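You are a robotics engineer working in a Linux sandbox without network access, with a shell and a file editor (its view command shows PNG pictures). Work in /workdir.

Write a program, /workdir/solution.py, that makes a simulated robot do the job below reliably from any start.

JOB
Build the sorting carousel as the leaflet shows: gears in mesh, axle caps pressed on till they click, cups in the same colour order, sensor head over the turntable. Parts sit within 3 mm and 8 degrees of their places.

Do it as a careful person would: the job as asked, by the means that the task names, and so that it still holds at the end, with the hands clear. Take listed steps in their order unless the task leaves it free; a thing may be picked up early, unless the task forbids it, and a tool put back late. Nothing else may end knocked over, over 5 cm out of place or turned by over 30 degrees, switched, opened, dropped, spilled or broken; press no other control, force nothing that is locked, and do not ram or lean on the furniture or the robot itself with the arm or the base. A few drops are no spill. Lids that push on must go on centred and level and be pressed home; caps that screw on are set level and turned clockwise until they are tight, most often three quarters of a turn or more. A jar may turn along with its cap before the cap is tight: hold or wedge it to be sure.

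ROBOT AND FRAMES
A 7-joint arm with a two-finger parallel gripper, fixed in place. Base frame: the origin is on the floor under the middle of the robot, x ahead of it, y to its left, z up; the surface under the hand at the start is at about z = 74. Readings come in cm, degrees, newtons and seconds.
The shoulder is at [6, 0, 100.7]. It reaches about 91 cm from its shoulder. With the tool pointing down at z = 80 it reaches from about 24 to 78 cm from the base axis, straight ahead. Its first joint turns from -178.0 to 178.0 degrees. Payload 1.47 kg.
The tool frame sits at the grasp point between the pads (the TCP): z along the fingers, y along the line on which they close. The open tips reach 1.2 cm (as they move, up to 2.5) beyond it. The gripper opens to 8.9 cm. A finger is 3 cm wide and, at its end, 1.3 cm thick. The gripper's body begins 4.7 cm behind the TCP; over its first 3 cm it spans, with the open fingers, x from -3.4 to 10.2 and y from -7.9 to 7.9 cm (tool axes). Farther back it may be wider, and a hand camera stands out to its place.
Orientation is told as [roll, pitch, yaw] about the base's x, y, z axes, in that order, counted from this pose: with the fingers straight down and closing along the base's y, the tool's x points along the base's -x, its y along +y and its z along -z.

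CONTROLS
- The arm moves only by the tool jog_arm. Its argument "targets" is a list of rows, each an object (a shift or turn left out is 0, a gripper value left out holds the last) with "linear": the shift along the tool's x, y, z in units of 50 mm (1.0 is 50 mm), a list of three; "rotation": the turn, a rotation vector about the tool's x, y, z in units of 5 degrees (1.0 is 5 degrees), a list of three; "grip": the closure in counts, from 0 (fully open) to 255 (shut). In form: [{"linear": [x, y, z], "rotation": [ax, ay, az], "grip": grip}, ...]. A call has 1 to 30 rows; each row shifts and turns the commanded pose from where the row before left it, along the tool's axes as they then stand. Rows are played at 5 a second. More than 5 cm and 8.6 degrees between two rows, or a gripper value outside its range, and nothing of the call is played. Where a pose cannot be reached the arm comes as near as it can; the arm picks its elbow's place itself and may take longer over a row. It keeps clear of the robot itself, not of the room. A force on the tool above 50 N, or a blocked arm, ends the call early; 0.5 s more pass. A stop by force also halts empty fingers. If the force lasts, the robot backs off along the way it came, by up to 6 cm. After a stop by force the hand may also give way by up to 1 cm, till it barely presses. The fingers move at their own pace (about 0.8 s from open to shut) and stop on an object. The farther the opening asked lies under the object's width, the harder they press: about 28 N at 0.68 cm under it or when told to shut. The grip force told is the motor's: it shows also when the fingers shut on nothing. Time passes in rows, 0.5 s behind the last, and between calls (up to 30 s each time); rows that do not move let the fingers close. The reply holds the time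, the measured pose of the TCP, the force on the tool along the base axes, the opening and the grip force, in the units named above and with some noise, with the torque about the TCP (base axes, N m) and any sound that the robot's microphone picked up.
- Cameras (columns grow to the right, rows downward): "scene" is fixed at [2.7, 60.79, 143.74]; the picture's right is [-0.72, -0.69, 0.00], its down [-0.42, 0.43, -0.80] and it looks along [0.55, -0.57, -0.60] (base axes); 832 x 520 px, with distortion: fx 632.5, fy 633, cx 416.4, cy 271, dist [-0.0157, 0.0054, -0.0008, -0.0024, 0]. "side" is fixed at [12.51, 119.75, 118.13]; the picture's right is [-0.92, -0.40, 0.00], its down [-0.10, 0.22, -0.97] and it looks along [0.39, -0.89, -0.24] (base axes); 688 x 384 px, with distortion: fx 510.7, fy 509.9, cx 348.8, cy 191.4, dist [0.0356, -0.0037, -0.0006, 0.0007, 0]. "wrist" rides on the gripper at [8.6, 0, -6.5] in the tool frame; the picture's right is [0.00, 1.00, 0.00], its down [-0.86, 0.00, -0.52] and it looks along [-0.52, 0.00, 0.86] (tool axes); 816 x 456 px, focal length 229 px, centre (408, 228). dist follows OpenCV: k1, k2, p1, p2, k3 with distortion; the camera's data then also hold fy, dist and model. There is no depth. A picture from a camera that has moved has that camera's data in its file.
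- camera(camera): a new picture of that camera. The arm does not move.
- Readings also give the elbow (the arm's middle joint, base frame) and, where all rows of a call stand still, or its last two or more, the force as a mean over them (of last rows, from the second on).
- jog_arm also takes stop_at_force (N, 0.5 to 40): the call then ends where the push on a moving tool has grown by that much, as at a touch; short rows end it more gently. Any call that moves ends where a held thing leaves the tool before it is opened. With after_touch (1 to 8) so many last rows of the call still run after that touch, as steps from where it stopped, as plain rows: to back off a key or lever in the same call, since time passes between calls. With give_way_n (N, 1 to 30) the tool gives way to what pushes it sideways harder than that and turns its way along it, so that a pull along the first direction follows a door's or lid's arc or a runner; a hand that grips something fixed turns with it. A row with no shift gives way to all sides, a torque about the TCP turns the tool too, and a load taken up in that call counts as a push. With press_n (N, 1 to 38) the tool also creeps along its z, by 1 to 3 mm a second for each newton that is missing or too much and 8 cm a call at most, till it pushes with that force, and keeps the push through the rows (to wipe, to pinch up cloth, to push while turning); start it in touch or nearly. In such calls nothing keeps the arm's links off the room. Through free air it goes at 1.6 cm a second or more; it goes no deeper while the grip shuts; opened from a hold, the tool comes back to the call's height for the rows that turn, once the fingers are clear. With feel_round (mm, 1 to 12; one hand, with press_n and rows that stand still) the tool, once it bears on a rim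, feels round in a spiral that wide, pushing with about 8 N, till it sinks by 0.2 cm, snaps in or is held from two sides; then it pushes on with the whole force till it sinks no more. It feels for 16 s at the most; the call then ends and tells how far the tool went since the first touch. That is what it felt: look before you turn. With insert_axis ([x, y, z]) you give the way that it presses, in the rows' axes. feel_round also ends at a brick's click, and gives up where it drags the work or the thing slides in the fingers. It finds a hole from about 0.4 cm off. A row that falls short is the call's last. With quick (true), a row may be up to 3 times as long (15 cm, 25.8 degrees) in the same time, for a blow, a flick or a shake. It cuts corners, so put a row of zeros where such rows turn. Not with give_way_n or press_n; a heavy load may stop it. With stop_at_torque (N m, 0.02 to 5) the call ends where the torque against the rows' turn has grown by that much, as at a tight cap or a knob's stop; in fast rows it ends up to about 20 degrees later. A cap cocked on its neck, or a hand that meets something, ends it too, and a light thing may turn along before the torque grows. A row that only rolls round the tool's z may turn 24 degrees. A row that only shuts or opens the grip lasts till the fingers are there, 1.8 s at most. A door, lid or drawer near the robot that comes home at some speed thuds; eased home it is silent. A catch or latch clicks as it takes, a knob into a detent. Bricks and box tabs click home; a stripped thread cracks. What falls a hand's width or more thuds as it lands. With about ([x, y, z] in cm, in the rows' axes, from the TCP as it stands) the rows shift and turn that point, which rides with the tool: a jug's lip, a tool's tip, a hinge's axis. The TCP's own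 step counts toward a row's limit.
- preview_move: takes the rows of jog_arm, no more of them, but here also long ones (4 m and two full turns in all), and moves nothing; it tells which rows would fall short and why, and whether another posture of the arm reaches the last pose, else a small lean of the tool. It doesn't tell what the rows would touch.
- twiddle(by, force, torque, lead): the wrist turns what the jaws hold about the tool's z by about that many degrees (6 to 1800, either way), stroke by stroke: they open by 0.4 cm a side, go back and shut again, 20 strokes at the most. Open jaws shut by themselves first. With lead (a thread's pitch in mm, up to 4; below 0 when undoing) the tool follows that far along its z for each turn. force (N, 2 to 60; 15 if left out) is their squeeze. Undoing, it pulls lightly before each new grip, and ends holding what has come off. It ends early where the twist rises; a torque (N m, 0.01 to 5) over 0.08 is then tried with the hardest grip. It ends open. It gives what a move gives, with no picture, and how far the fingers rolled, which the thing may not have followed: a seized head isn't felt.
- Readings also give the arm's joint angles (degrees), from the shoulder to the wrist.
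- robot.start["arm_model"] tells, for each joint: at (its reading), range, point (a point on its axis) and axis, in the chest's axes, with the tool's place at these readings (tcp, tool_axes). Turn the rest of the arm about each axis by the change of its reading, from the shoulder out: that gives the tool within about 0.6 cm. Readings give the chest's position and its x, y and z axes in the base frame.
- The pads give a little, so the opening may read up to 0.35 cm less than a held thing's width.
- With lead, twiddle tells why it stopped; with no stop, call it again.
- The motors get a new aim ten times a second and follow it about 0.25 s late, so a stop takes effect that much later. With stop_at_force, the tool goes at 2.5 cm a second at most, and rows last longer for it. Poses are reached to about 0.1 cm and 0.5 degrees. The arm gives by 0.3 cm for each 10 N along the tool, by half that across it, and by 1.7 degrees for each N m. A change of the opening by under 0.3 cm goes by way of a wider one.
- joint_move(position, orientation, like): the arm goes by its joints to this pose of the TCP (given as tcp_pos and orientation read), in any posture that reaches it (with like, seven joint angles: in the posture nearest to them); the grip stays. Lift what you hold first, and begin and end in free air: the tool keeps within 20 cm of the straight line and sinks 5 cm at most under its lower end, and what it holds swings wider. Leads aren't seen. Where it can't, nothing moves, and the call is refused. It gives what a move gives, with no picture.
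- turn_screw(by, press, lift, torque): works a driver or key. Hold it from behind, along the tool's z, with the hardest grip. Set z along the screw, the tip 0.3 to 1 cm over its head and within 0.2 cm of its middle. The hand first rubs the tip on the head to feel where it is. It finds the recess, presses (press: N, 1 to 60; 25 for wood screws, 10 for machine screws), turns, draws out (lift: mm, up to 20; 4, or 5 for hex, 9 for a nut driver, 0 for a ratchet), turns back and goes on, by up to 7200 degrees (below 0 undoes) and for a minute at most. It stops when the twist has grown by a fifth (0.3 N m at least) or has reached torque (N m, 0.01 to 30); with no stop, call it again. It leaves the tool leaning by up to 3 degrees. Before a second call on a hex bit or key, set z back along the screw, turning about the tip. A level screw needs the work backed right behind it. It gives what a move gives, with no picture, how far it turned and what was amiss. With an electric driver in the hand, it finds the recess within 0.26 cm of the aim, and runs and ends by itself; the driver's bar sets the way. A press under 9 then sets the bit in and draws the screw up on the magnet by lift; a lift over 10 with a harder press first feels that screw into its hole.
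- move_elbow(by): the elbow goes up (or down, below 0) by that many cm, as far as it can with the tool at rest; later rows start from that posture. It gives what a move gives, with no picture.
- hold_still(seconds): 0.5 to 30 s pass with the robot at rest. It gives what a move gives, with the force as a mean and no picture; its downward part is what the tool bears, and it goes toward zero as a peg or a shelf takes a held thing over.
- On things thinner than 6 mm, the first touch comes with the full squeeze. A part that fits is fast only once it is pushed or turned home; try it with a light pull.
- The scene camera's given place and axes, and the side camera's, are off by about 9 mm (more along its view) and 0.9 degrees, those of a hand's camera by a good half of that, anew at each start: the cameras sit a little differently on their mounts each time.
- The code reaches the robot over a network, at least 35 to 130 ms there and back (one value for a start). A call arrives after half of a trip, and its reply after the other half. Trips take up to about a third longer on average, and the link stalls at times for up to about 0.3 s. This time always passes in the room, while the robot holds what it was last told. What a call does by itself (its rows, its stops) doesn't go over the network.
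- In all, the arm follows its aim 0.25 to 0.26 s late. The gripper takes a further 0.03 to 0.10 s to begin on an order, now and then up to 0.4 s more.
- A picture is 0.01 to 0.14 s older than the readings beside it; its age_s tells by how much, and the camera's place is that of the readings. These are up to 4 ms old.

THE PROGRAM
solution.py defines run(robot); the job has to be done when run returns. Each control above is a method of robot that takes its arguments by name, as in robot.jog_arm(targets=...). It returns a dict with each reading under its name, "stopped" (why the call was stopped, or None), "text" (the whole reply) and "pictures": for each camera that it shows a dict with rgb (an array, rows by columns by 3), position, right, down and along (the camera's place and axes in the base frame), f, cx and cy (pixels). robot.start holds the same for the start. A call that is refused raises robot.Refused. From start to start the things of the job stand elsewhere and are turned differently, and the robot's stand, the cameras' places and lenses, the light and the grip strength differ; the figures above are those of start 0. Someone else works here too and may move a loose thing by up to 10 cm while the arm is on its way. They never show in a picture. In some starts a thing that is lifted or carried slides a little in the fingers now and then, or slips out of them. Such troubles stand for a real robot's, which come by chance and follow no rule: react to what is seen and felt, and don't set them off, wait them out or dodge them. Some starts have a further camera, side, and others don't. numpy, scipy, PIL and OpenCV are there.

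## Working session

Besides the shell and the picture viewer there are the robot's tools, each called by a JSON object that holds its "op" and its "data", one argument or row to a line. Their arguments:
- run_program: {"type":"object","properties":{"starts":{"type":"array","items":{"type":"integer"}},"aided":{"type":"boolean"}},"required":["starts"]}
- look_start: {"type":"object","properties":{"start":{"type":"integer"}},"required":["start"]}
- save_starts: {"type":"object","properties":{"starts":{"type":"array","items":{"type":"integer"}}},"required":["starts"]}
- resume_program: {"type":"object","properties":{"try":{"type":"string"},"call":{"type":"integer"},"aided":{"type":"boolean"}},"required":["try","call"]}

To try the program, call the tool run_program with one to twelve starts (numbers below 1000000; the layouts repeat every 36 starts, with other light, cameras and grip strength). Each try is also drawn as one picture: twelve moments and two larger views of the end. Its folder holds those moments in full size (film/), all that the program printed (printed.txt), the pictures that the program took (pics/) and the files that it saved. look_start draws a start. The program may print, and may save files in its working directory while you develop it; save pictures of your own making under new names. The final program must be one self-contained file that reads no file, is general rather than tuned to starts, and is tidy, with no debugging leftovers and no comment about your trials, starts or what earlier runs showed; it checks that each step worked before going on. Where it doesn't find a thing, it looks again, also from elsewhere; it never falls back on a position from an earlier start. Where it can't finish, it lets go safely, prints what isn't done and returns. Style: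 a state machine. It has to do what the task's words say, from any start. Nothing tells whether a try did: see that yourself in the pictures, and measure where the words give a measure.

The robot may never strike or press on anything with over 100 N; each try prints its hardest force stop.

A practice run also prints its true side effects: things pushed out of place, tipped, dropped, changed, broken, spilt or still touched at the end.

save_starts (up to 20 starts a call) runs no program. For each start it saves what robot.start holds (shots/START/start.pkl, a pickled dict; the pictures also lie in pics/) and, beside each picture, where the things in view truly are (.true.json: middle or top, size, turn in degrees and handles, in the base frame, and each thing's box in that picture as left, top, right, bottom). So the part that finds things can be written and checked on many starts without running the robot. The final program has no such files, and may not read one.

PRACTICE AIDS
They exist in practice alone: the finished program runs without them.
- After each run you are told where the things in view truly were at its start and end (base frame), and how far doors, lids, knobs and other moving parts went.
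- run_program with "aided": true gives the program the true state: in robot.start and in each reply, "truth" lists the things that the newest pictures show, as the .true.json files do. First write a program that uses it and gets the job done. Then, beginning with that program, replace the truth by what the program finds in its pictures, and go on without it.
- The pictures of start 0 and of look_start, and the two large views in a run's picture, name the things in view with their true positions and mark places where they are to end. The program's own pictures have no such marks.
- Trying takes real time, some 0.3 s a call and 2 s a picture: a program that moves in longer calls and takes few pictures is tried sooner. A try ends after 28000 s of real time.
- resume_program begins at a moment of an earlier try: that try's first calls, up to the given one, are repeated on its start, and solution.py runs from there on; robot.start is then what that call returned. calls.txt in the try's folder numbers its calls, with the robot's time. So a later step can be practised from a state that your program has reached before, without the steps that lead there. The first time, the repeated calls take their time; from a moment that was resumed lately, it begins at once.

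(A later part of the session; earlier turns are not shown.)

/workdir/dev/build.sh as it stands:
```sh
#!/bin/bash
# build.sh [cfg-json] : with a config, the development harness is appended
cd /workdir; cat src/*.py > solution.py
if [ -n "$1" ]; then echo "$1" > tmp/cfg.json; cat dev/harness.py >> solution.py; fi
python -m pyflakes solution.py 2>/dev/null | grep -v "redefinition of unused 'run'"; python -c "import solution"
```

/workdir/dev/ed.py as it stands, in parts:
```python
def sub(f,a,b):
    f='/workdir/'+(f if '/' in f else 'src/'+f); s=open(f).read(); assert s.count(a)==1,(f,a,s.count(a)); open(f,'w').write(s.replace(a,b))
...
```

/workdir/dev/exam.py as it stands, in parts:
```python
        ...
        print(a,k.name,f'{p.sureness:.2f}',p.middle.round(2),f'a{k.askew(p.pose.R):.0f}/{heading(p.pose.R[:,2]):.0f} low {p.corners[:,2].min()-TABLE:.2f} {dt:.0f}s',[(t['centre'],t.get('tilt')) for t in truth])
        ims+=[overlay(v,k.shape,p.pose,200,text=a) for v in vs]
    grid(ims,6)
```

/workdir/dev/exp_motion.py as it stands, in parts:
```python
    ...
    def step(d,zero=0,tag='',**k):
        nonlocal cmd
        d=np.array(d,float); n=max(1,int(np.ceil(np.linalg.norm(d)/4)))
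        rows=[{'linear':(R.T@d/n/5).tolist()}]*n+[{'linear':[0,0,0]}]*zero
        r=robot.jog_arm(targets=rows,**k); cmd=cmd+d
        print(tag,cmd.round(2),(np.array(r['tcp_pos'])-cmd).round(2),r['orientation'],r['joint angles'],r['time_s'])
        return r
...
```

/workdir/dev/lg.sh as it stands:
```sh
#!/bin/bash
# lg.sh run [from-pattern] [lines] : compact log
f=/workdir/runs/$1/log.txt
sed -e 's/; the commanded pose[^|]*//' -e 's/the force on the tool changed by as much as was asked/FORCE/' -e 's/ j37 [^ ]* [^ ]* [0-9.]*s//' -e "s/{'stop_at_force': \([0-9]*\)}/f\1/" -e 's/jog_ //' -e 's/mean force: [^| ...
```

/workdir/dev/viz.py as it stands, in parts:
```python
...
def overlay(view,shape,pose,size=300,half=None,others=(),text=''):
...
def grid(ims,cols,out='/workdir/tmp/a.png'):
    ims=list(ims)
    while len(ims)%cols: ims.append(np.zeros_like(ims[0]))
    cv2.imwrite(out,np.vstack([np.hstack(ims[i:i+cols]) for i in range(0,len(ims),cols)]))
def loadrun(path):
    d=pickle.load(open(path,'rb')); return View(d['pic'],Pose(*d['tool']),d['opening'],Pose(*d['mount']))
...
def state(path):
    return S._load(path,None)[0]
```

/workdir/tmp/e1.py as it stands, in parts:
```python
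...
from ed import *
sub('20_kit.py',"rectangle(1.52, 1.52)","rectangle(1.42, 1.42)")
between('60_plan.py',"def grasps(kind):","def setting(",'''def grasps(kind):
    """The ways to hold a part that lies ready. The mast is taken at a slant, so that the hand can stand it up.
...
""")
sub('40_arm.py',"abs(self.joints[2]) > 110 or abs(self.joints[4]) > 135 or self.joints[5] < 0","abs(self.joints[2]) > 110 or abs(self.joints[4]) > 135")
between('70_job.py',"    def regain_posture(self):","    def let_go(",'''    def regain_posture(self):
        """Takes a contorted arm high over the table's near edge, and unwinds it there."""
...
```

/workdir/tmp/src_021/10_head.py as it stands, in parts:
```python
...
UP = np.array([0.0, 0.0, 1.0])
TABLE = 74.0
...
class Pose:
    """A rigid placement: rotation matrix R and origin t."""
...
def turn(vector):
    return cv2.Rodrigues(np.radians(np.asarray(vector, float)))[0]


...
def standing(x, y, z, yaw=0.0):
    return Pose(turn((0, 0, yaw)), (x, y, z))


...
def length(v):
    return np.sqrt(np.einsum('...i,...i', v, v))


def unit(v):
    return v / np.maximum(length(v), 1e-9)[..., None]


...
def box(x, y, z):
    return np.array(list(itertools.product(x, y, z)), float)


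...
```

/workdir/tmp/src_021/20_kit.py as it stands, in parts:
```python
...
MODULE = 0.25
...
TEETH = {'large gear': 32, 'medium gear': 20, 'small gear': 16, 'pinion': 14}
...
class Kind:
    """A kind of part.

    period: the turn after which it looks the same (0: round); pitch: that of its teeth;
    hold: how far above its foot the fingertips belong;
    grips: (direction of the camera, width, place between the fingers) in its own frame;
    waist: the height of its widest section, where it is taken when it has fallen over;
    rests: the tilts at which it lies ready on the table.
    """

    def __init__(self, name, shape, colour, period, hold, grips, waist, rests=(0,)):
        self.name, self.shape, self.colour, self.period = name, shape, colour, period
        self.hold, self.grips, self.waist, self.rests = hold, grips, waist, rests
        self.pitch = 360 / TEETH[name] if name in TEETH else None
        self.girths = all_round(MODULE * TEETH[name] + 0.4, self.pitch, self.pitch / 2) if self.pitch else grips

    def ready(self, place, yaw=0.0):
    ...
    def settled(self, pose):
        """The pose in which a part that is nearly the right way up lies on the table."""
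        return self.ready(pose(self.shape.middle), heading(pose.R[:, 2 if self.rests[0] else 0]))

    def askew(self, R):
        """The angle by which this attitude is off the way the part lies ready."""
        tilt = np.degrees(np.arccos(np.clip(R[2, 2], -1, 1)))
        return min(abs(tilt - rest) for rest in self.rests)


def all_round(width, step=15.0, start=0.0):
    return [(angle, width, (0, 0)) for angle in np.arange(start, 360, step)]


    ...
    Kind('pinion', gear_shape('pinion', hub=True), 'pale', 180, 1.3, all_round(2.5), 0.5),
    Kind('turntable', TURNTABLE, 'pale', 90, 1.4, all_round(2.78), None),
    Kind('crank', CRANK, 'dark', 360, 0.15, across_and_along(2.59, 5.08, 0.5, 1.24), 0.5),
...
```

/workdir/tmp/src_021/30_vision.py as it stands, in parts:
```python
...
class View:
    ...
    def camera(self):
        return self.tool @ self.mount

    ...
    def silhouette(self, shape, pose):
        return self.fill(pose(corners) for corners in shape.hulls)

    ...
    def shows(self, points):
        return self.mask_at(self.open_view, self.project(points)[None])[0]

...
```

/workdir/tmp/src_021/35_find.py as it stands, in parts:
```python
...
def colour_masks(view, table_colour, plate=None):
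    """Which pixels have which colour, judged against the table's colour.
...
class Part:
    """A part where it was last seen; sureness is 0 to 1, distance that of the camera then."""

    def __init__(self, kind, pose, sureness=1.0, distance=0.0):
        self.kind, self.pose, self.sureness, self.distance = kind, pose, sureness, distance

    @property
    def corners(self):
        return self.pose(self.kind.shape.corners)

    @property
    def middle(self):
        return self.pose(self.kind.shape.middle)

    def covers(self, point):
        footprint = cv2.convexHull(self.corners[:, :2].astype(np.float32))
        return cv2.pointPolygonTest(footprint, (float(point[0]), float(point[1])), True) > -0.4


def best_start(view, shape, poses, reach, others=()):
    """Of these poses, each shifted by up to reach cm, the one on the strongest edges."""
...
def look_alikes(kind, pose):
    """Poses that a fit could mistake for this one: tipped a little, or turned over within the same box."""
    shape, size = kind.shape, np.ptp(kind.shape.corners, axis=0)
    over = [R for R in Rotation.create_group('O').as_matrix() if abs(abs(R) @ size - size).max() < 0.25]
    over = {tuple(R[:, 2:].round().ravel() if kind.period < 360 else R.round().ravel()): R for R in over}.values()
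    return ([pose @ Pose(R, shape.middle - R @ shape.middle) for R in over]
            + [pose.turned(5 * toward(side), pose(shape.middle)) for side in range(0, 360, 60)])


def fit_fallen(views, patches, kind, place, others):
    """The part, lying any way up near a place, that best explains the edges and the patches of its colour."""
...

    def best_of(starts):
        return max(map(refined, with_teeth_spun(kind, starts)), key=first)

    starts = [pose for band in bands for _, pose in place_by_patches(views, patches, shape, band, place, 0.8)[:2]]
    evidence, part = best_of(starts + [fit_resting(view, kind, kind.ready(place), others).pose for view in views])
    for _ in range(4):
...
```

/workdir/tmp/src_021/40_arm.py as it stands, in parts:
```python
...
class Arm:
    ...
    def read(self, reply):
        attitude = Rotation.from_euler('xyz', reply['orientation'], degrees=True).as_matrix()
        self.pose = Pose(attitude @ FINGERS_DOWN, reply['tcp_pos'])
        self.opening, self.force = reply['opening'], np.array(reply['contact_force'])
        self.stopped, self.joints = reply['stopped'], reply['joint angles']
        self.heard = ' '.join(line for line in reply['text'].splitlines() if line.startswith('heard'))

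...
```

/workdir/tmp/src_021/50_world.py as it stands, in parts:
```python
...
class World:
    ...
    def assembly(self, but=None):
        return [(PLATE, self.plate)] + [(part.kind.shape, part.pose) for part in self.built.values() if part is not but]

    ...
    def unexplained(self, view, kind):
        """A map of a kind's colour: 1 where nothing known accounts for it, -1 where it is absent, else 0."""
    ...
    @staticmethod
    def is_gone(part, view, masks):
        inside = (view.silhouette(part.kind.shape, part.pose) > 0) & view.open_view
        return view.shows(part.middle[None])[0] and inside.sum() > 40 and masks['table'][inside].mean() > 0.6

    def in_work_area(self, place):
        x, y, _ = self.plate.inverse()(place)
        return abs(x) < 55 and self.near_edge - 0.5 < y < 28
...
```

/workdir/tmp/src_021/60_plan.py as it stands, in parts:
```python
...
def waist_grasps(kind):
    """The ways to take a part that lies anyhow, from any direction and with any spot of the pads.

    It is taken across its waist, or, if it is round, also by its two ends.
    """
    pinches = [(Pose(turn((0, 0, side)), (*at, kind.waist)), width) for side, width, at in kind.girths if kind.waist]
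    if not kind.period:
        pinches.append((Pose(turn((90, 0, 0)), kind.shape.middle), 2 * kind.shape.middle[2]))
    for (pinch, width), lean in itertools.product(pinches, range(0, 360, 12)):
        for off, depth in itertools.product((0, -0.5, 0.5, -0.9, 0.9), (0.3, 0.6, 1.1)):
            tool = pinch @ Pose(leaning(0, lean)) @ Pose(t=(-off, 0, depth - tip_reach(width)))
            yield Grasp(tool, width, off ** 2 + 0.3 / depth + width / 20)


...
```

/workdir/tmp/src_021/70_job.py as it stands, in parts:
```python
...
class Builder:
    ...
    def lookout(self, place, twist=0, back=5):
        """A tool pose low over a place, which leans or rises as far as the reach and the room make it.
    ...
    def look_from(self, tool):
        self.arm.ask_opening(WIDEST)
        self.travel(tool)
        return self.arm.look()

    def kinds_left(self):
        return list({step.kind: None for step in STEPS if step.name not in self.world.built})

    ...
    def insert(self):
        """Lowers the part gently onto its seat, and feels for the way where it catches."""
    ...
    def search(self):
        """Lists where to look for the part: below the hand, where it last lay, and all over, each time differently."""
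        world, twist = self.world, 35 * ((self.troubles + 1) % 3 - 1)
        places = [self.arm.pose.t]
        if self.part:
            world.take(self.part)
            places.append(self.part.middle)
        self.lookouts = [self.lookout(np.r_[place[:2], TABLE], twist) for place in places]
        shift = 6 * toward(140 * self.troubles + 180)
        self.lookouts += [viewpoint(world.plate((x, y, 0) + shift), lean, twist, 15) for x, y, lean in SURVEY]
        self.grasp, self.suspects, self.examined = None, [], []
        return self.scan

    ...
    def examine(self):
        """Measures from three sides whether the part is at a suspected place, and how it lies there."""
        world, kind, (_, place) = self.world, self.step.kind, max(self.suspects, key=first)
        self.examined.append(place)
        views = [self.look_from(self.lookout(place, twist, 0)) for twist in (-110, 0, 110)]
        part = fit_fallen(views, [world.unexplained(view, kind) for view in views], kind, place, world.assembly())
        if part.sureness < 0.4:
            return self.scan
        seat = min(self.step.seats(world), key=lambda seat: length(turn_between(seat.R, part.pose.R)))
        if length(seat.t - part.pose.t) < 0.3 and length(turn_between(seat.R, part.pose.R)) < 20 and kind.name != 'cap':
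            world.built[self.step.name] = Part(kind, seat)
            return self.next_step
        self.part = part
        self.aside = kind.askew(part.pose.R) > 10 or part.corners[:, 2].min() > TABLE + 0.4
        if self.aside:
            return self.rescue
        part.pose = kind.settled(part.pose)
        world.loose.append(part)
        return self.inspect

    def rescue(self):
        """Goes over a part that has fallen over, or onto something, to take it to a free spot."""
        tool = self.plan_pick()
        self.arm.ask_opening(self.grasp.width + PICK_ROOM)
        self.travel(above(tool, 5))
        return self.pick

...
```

View /workdir/tmp/a.png

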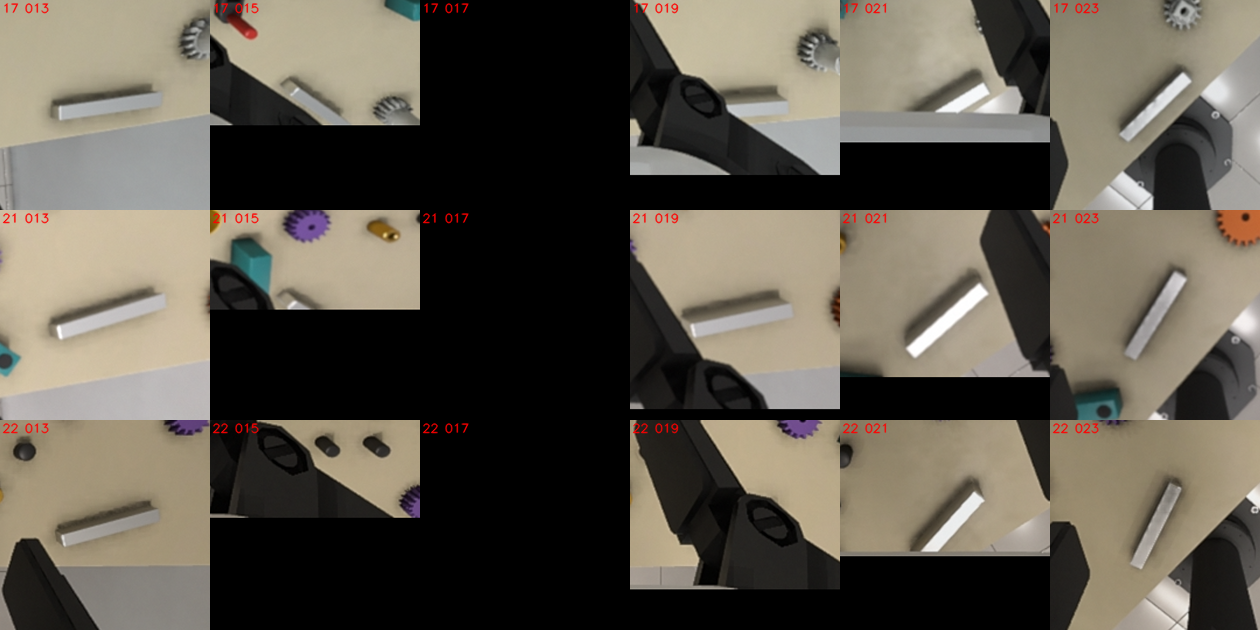

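```bash
cd /workdir && cat > tmp/t5.py <<'E'
import sys,glob; sys.path.insert(0,'/workdir/dev')
from viz import *
ims=[]
for n in (17,21,22):
    R=f'/workdir/runs/021_start{n}/'; old=None
    for f in sorted(glob.glob(R+'s*.pkl'))[2:]:
        b=state(f); m=[p for p in b.world.loose if p.kind.name=='mast']
        if old and not m:
            print(n,f[-8:],b.step.name,[(p.kind.name,p.middle.round(1),round(p.sureness,2)) for p in b.world.loose if length(p.middle-old[0].middle)<7])
            v=loadrun([g for g in sorted(glob.glob(R+'v*.pkl')) if g[-7:-4]<=f[-7:-4]][-1]); ims.append(overlay(v,old[0].kind.shape,old[0].pose,300))
            mk=colour_masks(v,b.world.table_colour); v.rgb=v.rgb*(0.5+0.5*mk['table'][...,None]); ims.append(overlay(v,old[0].kind.shape,old[0].pose,300)); break
        old=m
grid(ims,4)
E
python tmp/t5.py; dev/lg.sh 021_start22 "check \[yellow" 14 150
```

```text
17 s108.pkl medium gear []
21 s288.pkl red cup []
22 s105.pkl medium gear []
check [yellow cup] ->326 cpu 0.5 match [0.91, 0.36, 0.2] n=263 [ 0.07 0.07 0.08 -0.27 1.08 -0. ]
inspect [mast] ->326 cpu 0.0 
choose [mast] ->326 cpu 0.0 
search [mast] ->326 cpu 0.2 
#327 10 t 736.5 [48.11, 0.13, 87.73] err [-0.01 0.08 -0.05] F [-1.1, -0.2, 0.6] o 8.85 
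scan [mast] ->328 cpu 20.4 
#329 8 t 759.2 [37.26, 6.87, 89.01] err [-0.01 0.08 0.01] F [0.0, 0.0, 1.2] o 8.85 
scan [mast] ->330 cpu 14.4 0.68[ 33.9 -20.5 76.5] 0.66[53.6 11.6 79.4] 0.65[ 33.4 -23.8 74.8]
#331 11 t 776.5 [33.87, 33.63, 89.02] err [-0.08 -0.01 0.02] F [-0.9, 0.5, 0.0] o 8.85 
scan [mast] ->332 cpu 7.3 0.68[ 33.9 -20.5 76.5] 0.66[53.6 11.6 79.4] 0.65[ 33.4 -23.8 74.8] 0.55[54.3 14.6 78.9]
#333 8 t 786.1 [54.03, 33.6, 89.14] err [ 0.08 -0.04 0.14] F [0.4, -0.4, 0.3] o 8.85 
scan [mast] ->334 cpu 16.3 0.68[ 33.9 -20.5 76.5] 0.66[53.6 11.6 79.4] 0.65[ 33.4 -23.8 74.8] 0.55[54.3 14.6 78.9]
#335 10 t 805.0 [51.89, 5.67, 89.06] err [-0.07 0.03 0.06] F [0.2, 0.3, -0.6] o 8.85 
scan [mast] ->336 cpu 21.4 0.68[ 33.9 -20.5 76.5] 0.66[53.6 11.6 79.4] 0.65[ 33.4 -23.8 74.8] 0.55[54.3 14.6 78.9]
#337 11 t 829.2 [53.91, -24.37, 88.86] err [-0.05 -0.01 -0.14] F [0.0, -0.1, 0.2] o 8.85 
```

View /workdir/tmp/a.png

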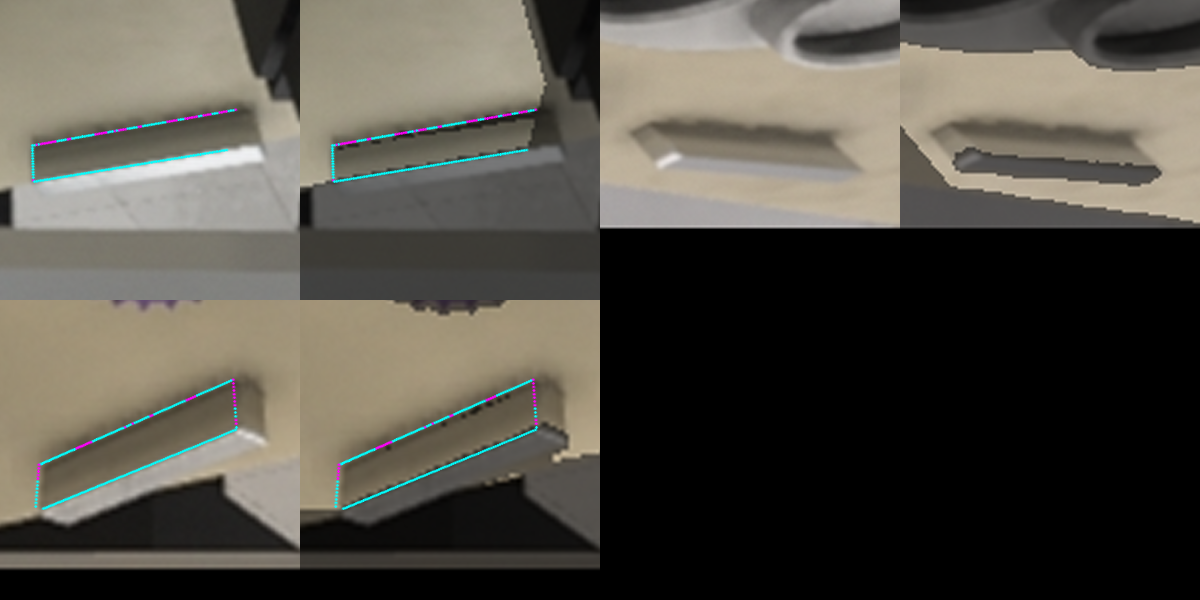

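```bash
cd /workdir && python - <<'E'
import sys; sys.path.insert(0,'dev')
from ed import *
sub('50_world.py','''    def is_gone(part, view, masks):
        inside = (view.silhouette(part.kind.shape, part.pose) > 0) & view.open_view
        return view.shows(part.middle[None])[0] and inside.sum() > 40 and masks['table'][inside].mean() > 0.6
''','''    def is_gone(part, view, masks):
        """Whether bare table shows in a part's place. In a flat view it takes more, as shiny sides mirror the table."""
        inside = (view.silhouette(part.kind.shape, part.pose) > 0) & view.open_view
        enough = np.interp(unit(view.camera.t - part.middle)[2], (0.6, 0.85), (0.93, 0.6))
        return view.shows(part.middle[None])[0] and inside.sum() > 40 and masks['table'][inside].mean() > enough
''')
E
dev/build.sh '{"patch":"slip.py","drop":["turntable","crank","mast","sensor","cap for the large","cap for the pinion","yellow"],"share":1.0,"troubles":8,"seed":1}'; cat > tmp/t5.py <<'E'
import sys,glob; sys.path.insert(0,'/workdir/dev')
from viz import *
# is_gone on all pictures: parts of the survey that were still there
for n in (17,21,22,16):
    R=f'/workdir/runs/021_start{n}/'; W=state(R+'s023.pkl').world; m=[p for p in W.loose if p.kind.name=='mast'][0]; worst=[]
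    for g in sorted(glob.glob(R+'v*.pkl'))[5:-16]:
        v=loadrun(g); mk=colour_masks(v,W.table_colour)
        inside=(v.silhouette(m.kind.shape,m.pose)>0)&v.open_view
        if v.shows(m.middle[None])[0] and inside.sum()>40: worst.append((round(mk['table'][inside].mean(),2),round(unit(v.camera.t-m.middle)[2],2),bool(W.is_gone(m,v,mk))))
    print(n,[tuple(map(float,w)) for w in sorted(worst)[-4:]])
E
python tmp/t5.py
```

```text
17 [(0.55, 0.42, 0.0), (0.56, 0.44, 0.0), (0.58, 0.36, 0.0), (0.61, 0.35, 0.0)]
21 [(0.66, 0.21, 0.0), (0.67, 0.29, 0.0), (0.72, 0.31, 0.0), (0.76, 0.3, 0.0)]
22 [(0.59, 0.4, 0.0), (0.61, 0.31, 0.0), (0.61, 0.38, 0.0), (0.65, 0.3, 0.0)]
16 [(0.44, 0.49, 0.0), (0.45, 0.45, 0.0), (0.46, 0.57, 0.0), (0.49, 0.26, 0.0)]
```

{"op": "run_program", "data": {
  "starts": [23,9],
  "aided": true
}}

```text
start 23: the program ran to its end; ended at 993 s after 294 calls; force stops 0; side effects: none; picture: runs/022_start23/film.png
truly, at the start (base frame, cm): large gear middle [47.9, -18.3, 75.9], turned 167.0 degrees; medium gear middle [48.1, -39.4, 74.5], turned 20.0 degrees; small gear middle [60.3, -54.9, 74.5], turned -11.0 degrees; pinion middle [37.0, -16.9, 75.9], turned 80.0 degrees; brass bush middle [54.2, -31.1, 74.7], turned 19.0 degrees; brass bush middle [48.5, -7.9, 74.7], turned -165.0 degrees; brass bush middle [73.2, 2.0, 74.7], turned 23.0 degrees; brass bush middle [46.4, -46.4, 74.7], turned 87.0 degrees; turntable middle [70.8, 19.2, 75.5], turned -14.0 degrees; red sorting cup middle [42.4, 23.9, 75.2], turned -113.0 degrees; green sorting cup middle [35.7, -7.3, 75.2], turned 176.0 degrees; blue sorting cup middle [46.4, 6.6, 75.2], turned 70.0 degrees; yellow sorting cup middle [44.7, -1.2, 75.2], turned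 -162.0 degrees; crank handle middle [45.1, -31.5, 75.8], turned -98.0 degrees; square mast middle [40.5, -35.3, 74.7], turned 8.0 degrees; sensor head middle [60.6, -30.2, 75.2], turned 91.0 degrees
truly, at the end (base frame, cm): large gear middle [61.0, -6.9, 78.3], turned 0.0 degrees; medium gear middle [59.0, -13.1, 76.9], turned -39.0 degrees; small gear middle [62.0, -16.4, 76.9], turned -71.0 degrees; pinion middle [60.2, -19.7, 78.3], turned -6.0 degrees; brass bush middle [62.0, -16.4, 75.7], turned 53.0 degrees; brass bush middle [59.0, -13.0, 75.7], turned 162.0 degrees; brass bush middle [61.0, -6.8, 75.7], turned -31.0 degrees; brass bush middle [60.2, -19.7, 75.7], turned 92.0 degrees; turntable middle [67.5, 9.7, 76.0], turned -43.0 degrees; red sorting cup middle [42.4, 23.9, 75.2], turned -113.0 degrees; green sorting cup middle [35.7, -7.3, 75.2], turned 176.0 degrees; blue sorting cup middle [46.4, 6.6, 75.2], turned 70.0 degrees; yellow sorting cup middle [44.7, -1.2, 75.2], turned -162.0 degrees; crank handle middle [45.1, -31.5, 75.8], turned -98.0 degrees; square mast middle [40.5, -35.3, 74.7], turned 8.0 degrees; sensor head middle [60.6, -30.2, 75.2], turned 91.0 degrees
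cap for the medium gear: nothing of the right width is between the fingers
turntable: dropped
turntable: the part is not clear to see
turntable: the part is not clear to see
turntable: the part is not clear to see
turntable: the part is not clear to see
turntable: the part is not clear to see
turntable: the part is not clear to see
turntable: the part is not clear to see
real 930 calls 293

start 9: the program ran to its end; ended at 874 s after 272 calls; force stops 0; side effects: none; picture: runs/022_start9/film.png
truly, at the start (base frame, cm): large gear middle [65.1, -29.4, 75.9], turned 54.0 degrees; medium gear middle [51.9, -42.0, 74.5], turned -59.0 degrees; small gear middle [60.3, -41.4, 74.5], turned 157.0 degrees; pinion middle [45.6, -25.2, 75.9], turned -82.0 degrees; brass bush middle [42.1, 3.2, 74.7], turned -151.0 degrees; brass bush middle [46.1, -1.1, 74.7], turned 11.0 degrees; brass bush middle [50.1, -35.3, 74.7], turned 78.0 degrees; brass bush middle [70.5, 3.6, 74.7], turned -158.0 degrees; turntable middle [70.2, 30.0, 75.5], turned -121.0 degrees; red sorting cup middle [44.9, 9.1, 75.2], turned 148.0 degrees; green sorting cup middle [59.9, 15.6, 75.2], turned -86.0 degrees; blue sorting cup middle [40.0, 28.2, 75.2], turned 107.0 degrees; yellow sorting cup middle [36.0, 5.1, 75.2], turned 127.0 degrees; crank handle middle [53.8, -27.3, 75.8], turned -71.0 degrees; square mast middle [40.4, -25.1, 74.7], turned 6.0 degrees; sensor head middle [40.8, -42.5, 75.2], turned 126.0 degrees
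truly, at the end (base frame, cm): large gear middle [61.0, -1.8, 78.3], turned -88.0 degrees; medium gear middle [59.0, -8.1, 76.9], turned -111.0 degrees; small gear middle [62.0, -11.4, 76.9], turned 131.0 degrees; pinion middle [60.2, -14.7, 78.3], turned -4.0 degrees; brass bush middle [62.0, -11.4, 75.7], turned -162.0 degrees; brass bush middle [59.0, -8.0, 75.7], turned -16.0 degrees; brass bush middle [60.2, -14.7, 75.7], turned 86.0 degrees; brass bush middle [61.0, -1.8, 75.7], turned 145.0 degrees; turntable middle [66.9, 5.4, 77.5], turned -156.0 degrees; red sorting cup middle [44.9, 9.1, 75.2], turned 148.0 degrees; green sorting cup middle [59.9, 15.6, 75.2], turned -86.0 degrees; blue sorting cup middle [40.0, 28.2, 75.2], turned 107.0 degrees; yellow sorting cup middle [36.0, 5.1, 75.2], turned 127.0 degrees; crank handle middle [53.8, -27.3, 75.8], turned -71.0 degrees; square mast middle [40.4, -25.1, 74.7], turned 6.0 degrees; sensor head middle [40.8, -42.5, 75.2], turned 126.0 degrees
turntable: dropped
turntable: the part is out of reach
turntable: the part is out of reach
turntable: the part is out of reach
turntable: the part is out of reach
turntable: the part is out of reach
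turntable: the part is out of reach
turntable: the part is out of reach
real 819 calls 271
```

```bash
cd /workdir; grep -E "^(examine|DROP|approach \[turn|rescue)" runs/022_start23/log.txt | cut -c1-150 | head -8;  grep -E "^(examine|DROP|approach \[turn|rescue)" runs/022_start9/log.txt | cut -c1-150 | head -6; a=$(grep -m1 "^examine \[turn" runs/022_start23/log.txt | grep -o '>[0-9]*' | tr -d '>'); b=$(grep -m1 "^examine \[turn" runs/022_start9/log.txt | grep -o '>[0-9]*' | tr -d '>'); sed -i 's/p.pose,200,text=a/p.pose,SIZE,text=a/; s/grid(ims,6)/grid(ims,1200\/\/SIZE)/; s/^    ims=\[\]/    ims=[]; SIZE=400 if len(sys.argv)<4 else 200/' dev/exam.py; python dev/exam.py 022_23:$a 022_9:$b
```

```text
examine [cap for the medium gear] ->154 cpu 13.0 sure 1.00 at [ -1.63 -14.26   0.79] askew 0 low 0.00
approach [turntable] ->190 cpu 5.3 [70.82 19.15 75.5 ] yaw 75.7 sure 0.73 cost 0.14 lean 0 twist 1
DROP turntable [-15.42   4.3   14.35]
examine [turntable] ->205 cpu 26.5 sure 0.86 at [-20.09   6.44   1.5 ] askew 0 low 0.00
approach [turntable] ->209 cpu 5.6 [67.37  9.66 75.5 ] yaw 46.5 sure 0.33 cost 0.16 lean 0 twist -8
examine [turntable] ->219 cpu 29.3 sure 0.85 at [-20.1    6.45   1.5 ] askew 0 low 0.00
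approach [turntable] ->223 cpu 5.2 [67.3   9.71 75.5 ] yaw 46.2 sure 0.33 cost 0.23 lean 0 twist 38
examine [turntable] ->233 cpu 31.5 sure 0.84 at [-20.09   6.44   1.5 ] askew 0 low 0.00
approach [turntable] ->196 cpu 5.5 [70.14 29.94 75.5 ] yaw 59.0 sure 0.83 cost 0.70 lean 10 twist -4
DROP turntable [-4.79  0.25 14.57]
examine [turntable] ->211 cpu 26.6 sure 0.86 at [-10.44   5.17   1.14] askew 161 low -0.73
rescue [turntable] ->211 cpu 0.1 no report Att
examine [turntable] ->221 cpu 29.9 sure 0.88 at [-10.44   5.17   1.09] askew 161 low -0.77
rescue [turntable] ->221 cpu 0.2 no report Att
022_23:205 turntable 0.86 [67.48  9.67 76.05] a5/91 low 0.01 32s [([67.5, 9.7, 76.0], 5)]
022_9:211 turntable 0.86 [66.15  4.99 75.14] a161/-156 low -0.73 35s [([66.9, 5.4, 77.5], 18)]
```

View /workdir/tmp/a.png

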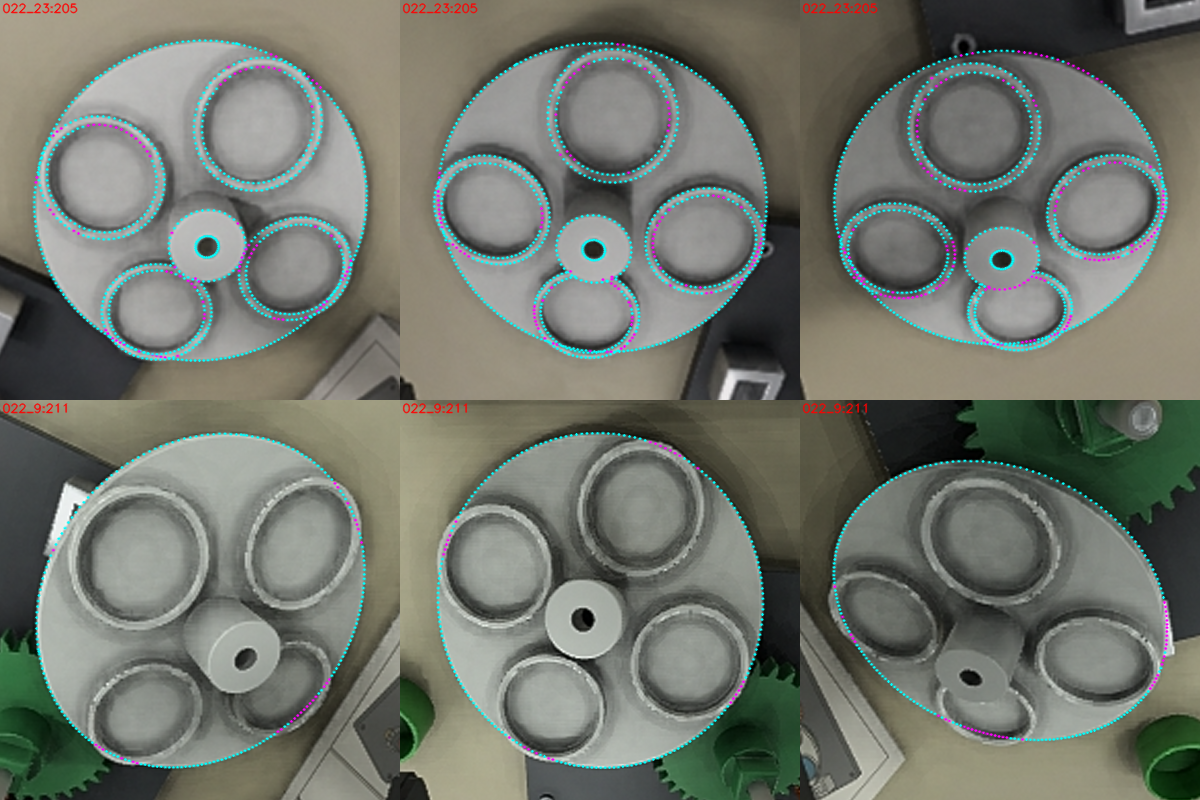

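```bash
cd /workdir && python - <<'E'
import sys; sys.path.insert(0,'dev')
from ed import *
K,F,A,W,P,J='20_kit.py','35_find.py','40_arm.py','50_world.py','60_plan.py','70_job.py'
sub(K,"all_round(2.78), None)","all_round(2.78), 0.22)")
sub(K,"""        self.girths = all_round(MODULE * TEETH[name] + 0.4, self.pitch, self.pitch / 2) if self.pitch else grips
""","""        self.girths = [] if name == 'turntable' else grips
        if self.pitch:
            self.girths = all_round(MODULE * TEETH[name] + 0.4, self.pitch, self.pitch / 2)
""")
sub(K,"    waist: the height of its widest section, where it is taken when it has fallen over;","    waist: the height of its widest section; girths: the grips there, for when it has fallen over;")
sub(P," for side, width, at in kind.girths if kind.waist]"," for side, width, at in kind.girths]")
sub(F,'''    """Poses that a fit could mistake for this one: tipped a little, or turned over within the same box."""''','''    """Poses that a fit could mistake for this one: turned over within its box or about its waist, or tipped."""''')
sub(F,'''    return ([pose @ Pose(R, shape.middle - R @ shape.middle) for R in over]
''','''    return ([pose @ Pose(R, shape.middle - R @ shape.middle) for R in over]
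            + [pose @ Pose(turn((180, 0, 0)), 2 * kind.waist * UP)]
''')
sub(F,'''    def best_of(starts):
''','''    def best_of(starts):
        if kind.name == 'turntable':
            starts = [best_start(views[1], shape, [start @ standing(0, 0, 0, spin) for spin in range(0, 90, 3)], 0)
                      for start in starts]
''')
sub(J,'''        views = [self.look_from(self.lookout(place, twist, 0)) for twist in (-110, 0, 110)]
        part = fit_fallen(views, [world.unexplained(view, kind) for view in views], kind, place, world.assembly())''',
'''        views = [self.look_from(self.lookout(place, twist + self.variation / 2, 0)) for twist in (-110, 0, 110)]
        part = fit_fallen(views, [world.unexplained(view, kind) for view in views], kind, place, world.assembly())''')
sub(J,'''        self.part = part
        self.aside = kind.askew(part.pose.R) > 10 or part.corners[:, 2].min() > TABLE + 0.4
        if self.aside:
            return self.rescue
        part.pose = kind.settled(part.pose)
''','''        settled = kind.settled(part.pose)
        fallen = kind.askew(part.pose.R) > 10 or part.middle[2] > settled(kind.shape.middle)[2] + 0.25
        self.part, self.aside = part, fallen or any(length((tool.t - part.middle)[:2]) < 2 for tool in self.failed)
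        if self.aside:
            return self.rescue
        part.pose = settled
''')
sub(J,'''        """Measures from three sides whether the part is at a suspected place, and how it lies there."""''',
'''        """Measures from three sides whether the part is at a suspected place, and how it lies there.

        It is rescued if it has fallen over or onto something, or if it could not be taken where it lies.
        """''')
sub(J,'''        """Goes over a part that has fallen over, or onto something, to take it to a free spot."""''','''        """Goes over a part just measured, to take it to a free spot."""''')
sub(J,'''        world, twist = self.world, 35 * ((self.troubles + 1) % 3 - 1)
''','''        world, twist = self.world, self.variation
''')
sub(J,'''    def kinds_left(self):''','''    @property
    def variation(self):
        """A twist of the hand that makes each new try look from another side."""
        return 35 * ((self.troubles + 1) % 3 - 1)

    def kinds_left(self):''')
E
dev/build.sh '{}'; python dev/exam.py 022_23:205 022_9:211; python - <<'E'
import glob,re,numpy as np
for f in sorted(glob.glob('/workdir/runs/0*/log.txt')):
    L=open(f).read().split('\n'); pl=None; 
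    for i,l in enumerate(L):
        m=re.search(r'plate \[\s*(\S+)\s+(\S+)',l)
        if m and l.startswith('calibrate'): pl=np.array([float(m[1]),float(m[2])])
        if 'left the tool' in l and l.startswith('    #') and pl is not None and not any('DROP' in x for x in L[i:i+2]):
            pos=lambda s:np.array(eval(re.search(r' t \S+ (\[.*?\])',s)[1])); tm=lambda s:float(re.search(r' t (\S+)',s)[1])
            j=max(k for k in range(i) if L[k].startswith('pick')); p0=pos(L[j-1]); p=pos(l)
            land=next((x for x in L[i:i+60] if x.startswith('examine')),'')
            rel=lambda q:np.round([-(q[1]-pl[1]),q[0]-pl[0],q[2]-74],0)
            print(f.split('/')[3],re.search(r'\[(.*?)\]',L[j])[1][:14],re.search(r'row \d+',l)[0],re.search(r'jog_ (\d+)',l)[1],'from',rel(p0),'at',rel(p),'horiz',round(np.hypot(*(p-p0)[:2]),1),re.sub(r'.*sure','',re.sub(' +',' ',land))[:60])
E
```

```text
022_23:205 turntable 0.86 [67.48  9.67 76.05] a5/91 low 0.01 35s [([67.5, 9.7, 76.0], 5)]
022_9:211 turntable 0.85 [66.88  5.32 77.53] a18/24 low -0.01 37s [([66.9, 5.4, 77.5], 18)]
008_start0 medium gear row 6 30 from [34.  7.  3.] at [34.  7. 12.] horiz 0.2 
015_start18 pinion row 15 22 from [34.  2.  4.] at [21.  1. 15.] horiz 13.3 
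015_start7 green cup row 14 15 from [  1. -13.   3.] at [-0. -5. 15.] horiz 8.0 
016_start8 green cup row 22 22 from [ -6. -13.   3.] at [-19. -15.  15.] horiz 12.7  0.85 [ 0.85 2470. 0.89] at [ 63.22 -21.69 75.5 ] askew 0 lo
017_start18 bush for the l row 15 23 from [  5. -14.   3.] at [ 1. -7. 14.] horiz 8.1  0.91 [ 0.91 458. 0.88] at [ 56.44 -13.43 74.81] askew 89 lo
017_start18 cap for the sm row 13 15 from [ -7. -21.   3.] at [ 2. -6. 13.] horiz 18.1  1.00 [ 1. 408. 0.86] at [48.57 -5.58 74.79] askew 0 low 0.0
017_start19 medium gear row 14 22 from [44.  5.  3.] at [24.  2. 13.] horiz 20.1  0.98 [ 0.98 1224. 0.87] at [ 65.17 -30.47 74.5 ] askew 0 lo
017_start19 red cup row 15 21 from [-24. -21.   3.] at [-10.  -7.  15.] horiz 19.7  0.85 [ 0.85 840. 0.94] at [50.35 25.36 75.19] askew 0 low 0
017_start20 cap for the la row 13 21 from [ -9. -12.   3.] at [-7. -7. 13.] horiz 5.3  1.00 [ 1. 421. 0.71] at [47.24 22.95 74.92] askew 90 low 0.
018_start11 turntable row 8 13 from [-21.   3.   4.] at [-19.   3.  15.] horiz 2.4  0.84 [ 0.84 2468. 0.91] at [69.42 30.9 75.5 ] askew 0 low 0
018_start11 turntable row 8 13 from [-21.   3.   4.] at [-19.   3.  15.] horiz 2.5  0.85 [ 0.85 2467. 0.91] at [69.35 30.77 75.5 ] askew 0 low 
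018_start11 cap for the pi row 6 6 from [-22.  -3.   3.] at [-22.  -4.   6.] horiz 1.5  0.82 [ 0.92 555. 0.66] at [52.38 34.29 74.79] askew 179 low
018_start11 green cup row 16 30 from [ -4. -16.   3.] at [  6. -10.  15.] horiz 11.3  0.90 [ 0.9 738. 0.93] at [55.29 8.73 76.01] askew 90 low 0.
018_start11 sensor head row 8 17 from [18. -7.  3.] at [17. -7. 16.] horiz 1.1  0.82 [ 0.82 834. 0.83] at [59.54 -8.53 75.21] askew 0 low 0
019_start11 blue cup row 16 19 from [-17. -24.   3.] at [-9. -9. 15.] horiz 17.4  0.75 [ 0.75 840. 0.83 1. ] at [51.88 23.99 75.19] askew 0 l
019_start11 yellow cup row 17 18 from [-40. -16.   3.] at [-5. -5. 15.] horiz 36.2  0.91 [ 0.91 840. 0.89 1. ] at [58.5 31.77 75.19] askew 0 lo
020_start13 bush for the l row 7 23 from [ 1. 11.  3.] at [ 1. 11. 13.] horiz 0.1  0.79 at [6.54 9.47 0.69] askew 0 low 0.00
020_start13 pinion row 19 30 from [23.  4.  4.] at [16.  2. 14.] horiz 7.7  0.83 at [19.81 3.55 1.9 ] askew 0 low 0.00
021_start21 bush for the l row 7 18 from [-22.  -6.   3.] at [-21.  -6.  13.] horiz 0.4  0.92 at [-21.47 -5.39 0.69] askew 0 low 0.00
021_start21 red cup row 14 21 from [-28.  -7.   3.] at [-15.  -2.  15.] horiz 13.5  0.72 at [-22.8 -4.42 1.19] askew 0 low 0.00
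021_start21 blue cup row 15 19 from [-38. -14.   3.] at [-18.  -7.  15.] horiz 20.9  0.70 at [-28.08 -17.98 1.19] askew 0 low 0.00
021_start21 blue cup row 7 20 from [-28. -18.   3.] at [-28. -18.  15.] horiz 0.6  0.68 at [-27.95 -17.86 1.19] askew 0 low 0.00
```

```bash
cd /workdir && dev/build.sh '{"patch":"slip.py","drop":["turntable","crank","mast","sensor","cap for the large","cap for the pinion","yellow"],"share":1.0,"troubles":8,"seed":1}'
```

```text
(no output)
```

{"op": "run_program", "data": {
  "starts": [23,9],
  "aided": true
}}

```text
start 23: the program ran to its end; ended at 3793 s after 809 calls; force stops 0; side effects: none; picture: runs/023_start23/film.png
truly, at the start (base frame, cm): large gear middle [47.9, -18.3, 75.9], turned 167.0 degrees; medium gear middle [48.1, -39.4, 74.5], turned 20.0 degrees; small gear middle [60.3, -54.9, 74.5], turned -11.0 degrees; pinion middle [37.0, -16.9, 75.9], turned 80.0 degrees; brass bush middle [54.2, -31.1, 74.7], turned 19.0 degrees; brass bush middle [48.5, -7.9, 74.7], turned -165.0 degrees; brass bush middle [73.2, 2.0, 74.7], turned 23.0 degrees; brass bush middle [46.4, -46.4, 74.7], turned 87.0 degrees; turntable middle [70.8, 19.2, 75.5], turned -14.0 degrees; red sorting cup middle [42.4, 23.9, 75.2], turned -113.0 degrees; green sorting cup middle [35.7, -7.3, 75.2], turned 176.0 degrees; blue sorting cup middle [46.4, 6.6, 75.2], turned 70.0 degrees; yellow sorting cup middle [44.7, -1.2, 75.2], turned -162.0 degrees; crank handle middle [45.1, -31.5, 75.8], turned -98.0 degrees; square mast middle [40.5, -35.3, 74.7], turned 8.0 degrees; sensor head middle [60.6, -30.2, 75.2], turned 91.0 degrees
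truly, at the end (base frame, cm): large gear middle [61.0, -6.9, 78.3], turned 0.0 degrees; medium gear middle [59.0, -13.0, 76.9], turned -39.0 degrees; small gear middle [62.0, -16.4, 76.9], turned -71.0 degrees; pinion middle [60.2, -19.7, 78.3], turned 175.0 degrees; brass bush middle [62.0, -16.4, 75.7], turned 54.0 degrees; brass bush middle [59.0, -13.0, 75.7], turned 50.0 degrees; brass bush middle [61.0, -6.8, 75.7], turned 61.0 degrees; brass bush middle [60.3, -19.7, 75.7], turned 91.0 degrees; turntable middle [61.0, -6.9, 80.8], turned -89.0 degrees; red sorting cup middle [42.4, 23.9, 75.2], turned -113.0 degrees; green sorting cup middle [35.7, -7.3, 75.2], turned 176.0 degrees; blue sorting cup middle [46.4, 6.6, 75.2], turned 70.0 degrees; yellow sorting cup middle [44.7, -1.2, 75.2], turned -162.0 degrees; crank handle middle [58.6, -19.6, 81.1], turned 175.0 degrees; square mast middle [40.5, -35.3, 74.7], turned 8.0 degrees; sensor head middle [60.6, -30.2, 75.2], turned 91.0 degrees
turntable: dropped
crank: dropped
cap for the large gear: dropped
cap for the pinion: the part is not to be found
cap for the pinion: the part is not to be found
cap for the pinion: the part is not to be found
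cap for the pinion: the part is not to be found
cap for the pinion: the part is not to be found
cap for the pinion: the part is not to be found
cap for the pinion: the part is not to be found
cap for the pinion: the part is not to be found
real 3741 calls 808

start 9: the program ran to its end; ended at 2708 s after 831 calls; force stops 0; side effects: none; picture: runs/023_start9/film.png
truly, at the start (base frame, cm): large gear middle [65.1, -29.4, 75.9], turned 54.0 degrees; medium gear middle [51.9, -42.0, 74.5], turned -59.0 degrees; small gear middle [60.3, -41.4, 74.5], turned 157.0 degrees; pinion middle [45.6, -25.2, 75.9], turned -82.0 degrees; brass bush middle [42.1, 3.2, 74.7], turned -151.0 degrees; brass bush middle [46.1, -1.1, 74.7], turned 11.0 degrees; brass bush middle [50.1, -35.3, 74.7], turned 78.0 degrees; brass bush middle [70.5, 3.6, 74.7], turned -158.0 degrees; turntable middle [70.2, 30.0, 75.5], turned -121.0 degrees; red sorting cup middle [44.9, 9.1, 75.2], turned 148.0 degrees; green sorting cup middle [59.9, 15.6, 75.2], turned -86.0 degrees; blue sorting cup middle [40.0, 28.2, 75.2], turned 107.0 degrees; yellow sorting cup middle [36.0, 5.1, 75.2], turned 127.0 degrees; crank handle middle [53.8, -27.3, 75.8], turned -71.0 degrees; square mast middle [40.4, -25.1, 74.7], turned 6.0 degrees; sensor head middle [40.8, -42.5, 75.2], turned 126.0 degrees
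truly, at the end (base frame, cm): large gear middle [61.0, -1.8, 78.3], turned -91.0 degrees; medium gear middle [59.0, -8.0, 76.9], turned -88.0 degrees; small gear middle [62.0, -11.4, 76.9], turned 100.0 degrees; pinion middle [60.2, -14.7, 78.3], turned -172.0 degrees; brass bush middle [59.0, -8.0, 75.7], turned -157.0 degrees; brass bush middle [62.0, -11.4, 75.7], turned -18.0 degrees; brass bush middle [60.2, -14.7, 75.7], turned 81.0 degrees; brass bush middle [61.0, -1.8, 75.7], turned 102.0 degrees; turntable middle [61.0, -1.8, 80.8], turned -178.0 degrees; red sorting cup middle [64.1, -4.8, 81.0], turned 63.0 degrees; green sorting cup middle [63.9, 1.3, 81.0], turned -54.0 degrees; blue sorting cup middle [57.9, 1.1, 81.0], turned -15.0 degrees; yellow sorting cup middle [58.1, -5.0, 81.0], turned 69.0 degrees; crank handle middle [58.7, -15.0, 81.1], turned -172.0 degrees; square mast middle [61.0, 6.6, 80.1], turned 180.0 degrees; sensor head middle [61.0, 4.3, 84.5], turned -90.0 degrees
bush for the small gear: the part is not clear to see
turntable: dropped
crank: dropped
cap for the large gear: dropped
cap for the pinion: dropped
yellow cup: dropped
mast: dropped
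sensor head: dropped
blue cup: the part is not to be seen on its seat
blue cup: the part does not go home
blue cup: the part does not go home
The carousel is built.
real 2736 calls 830
```

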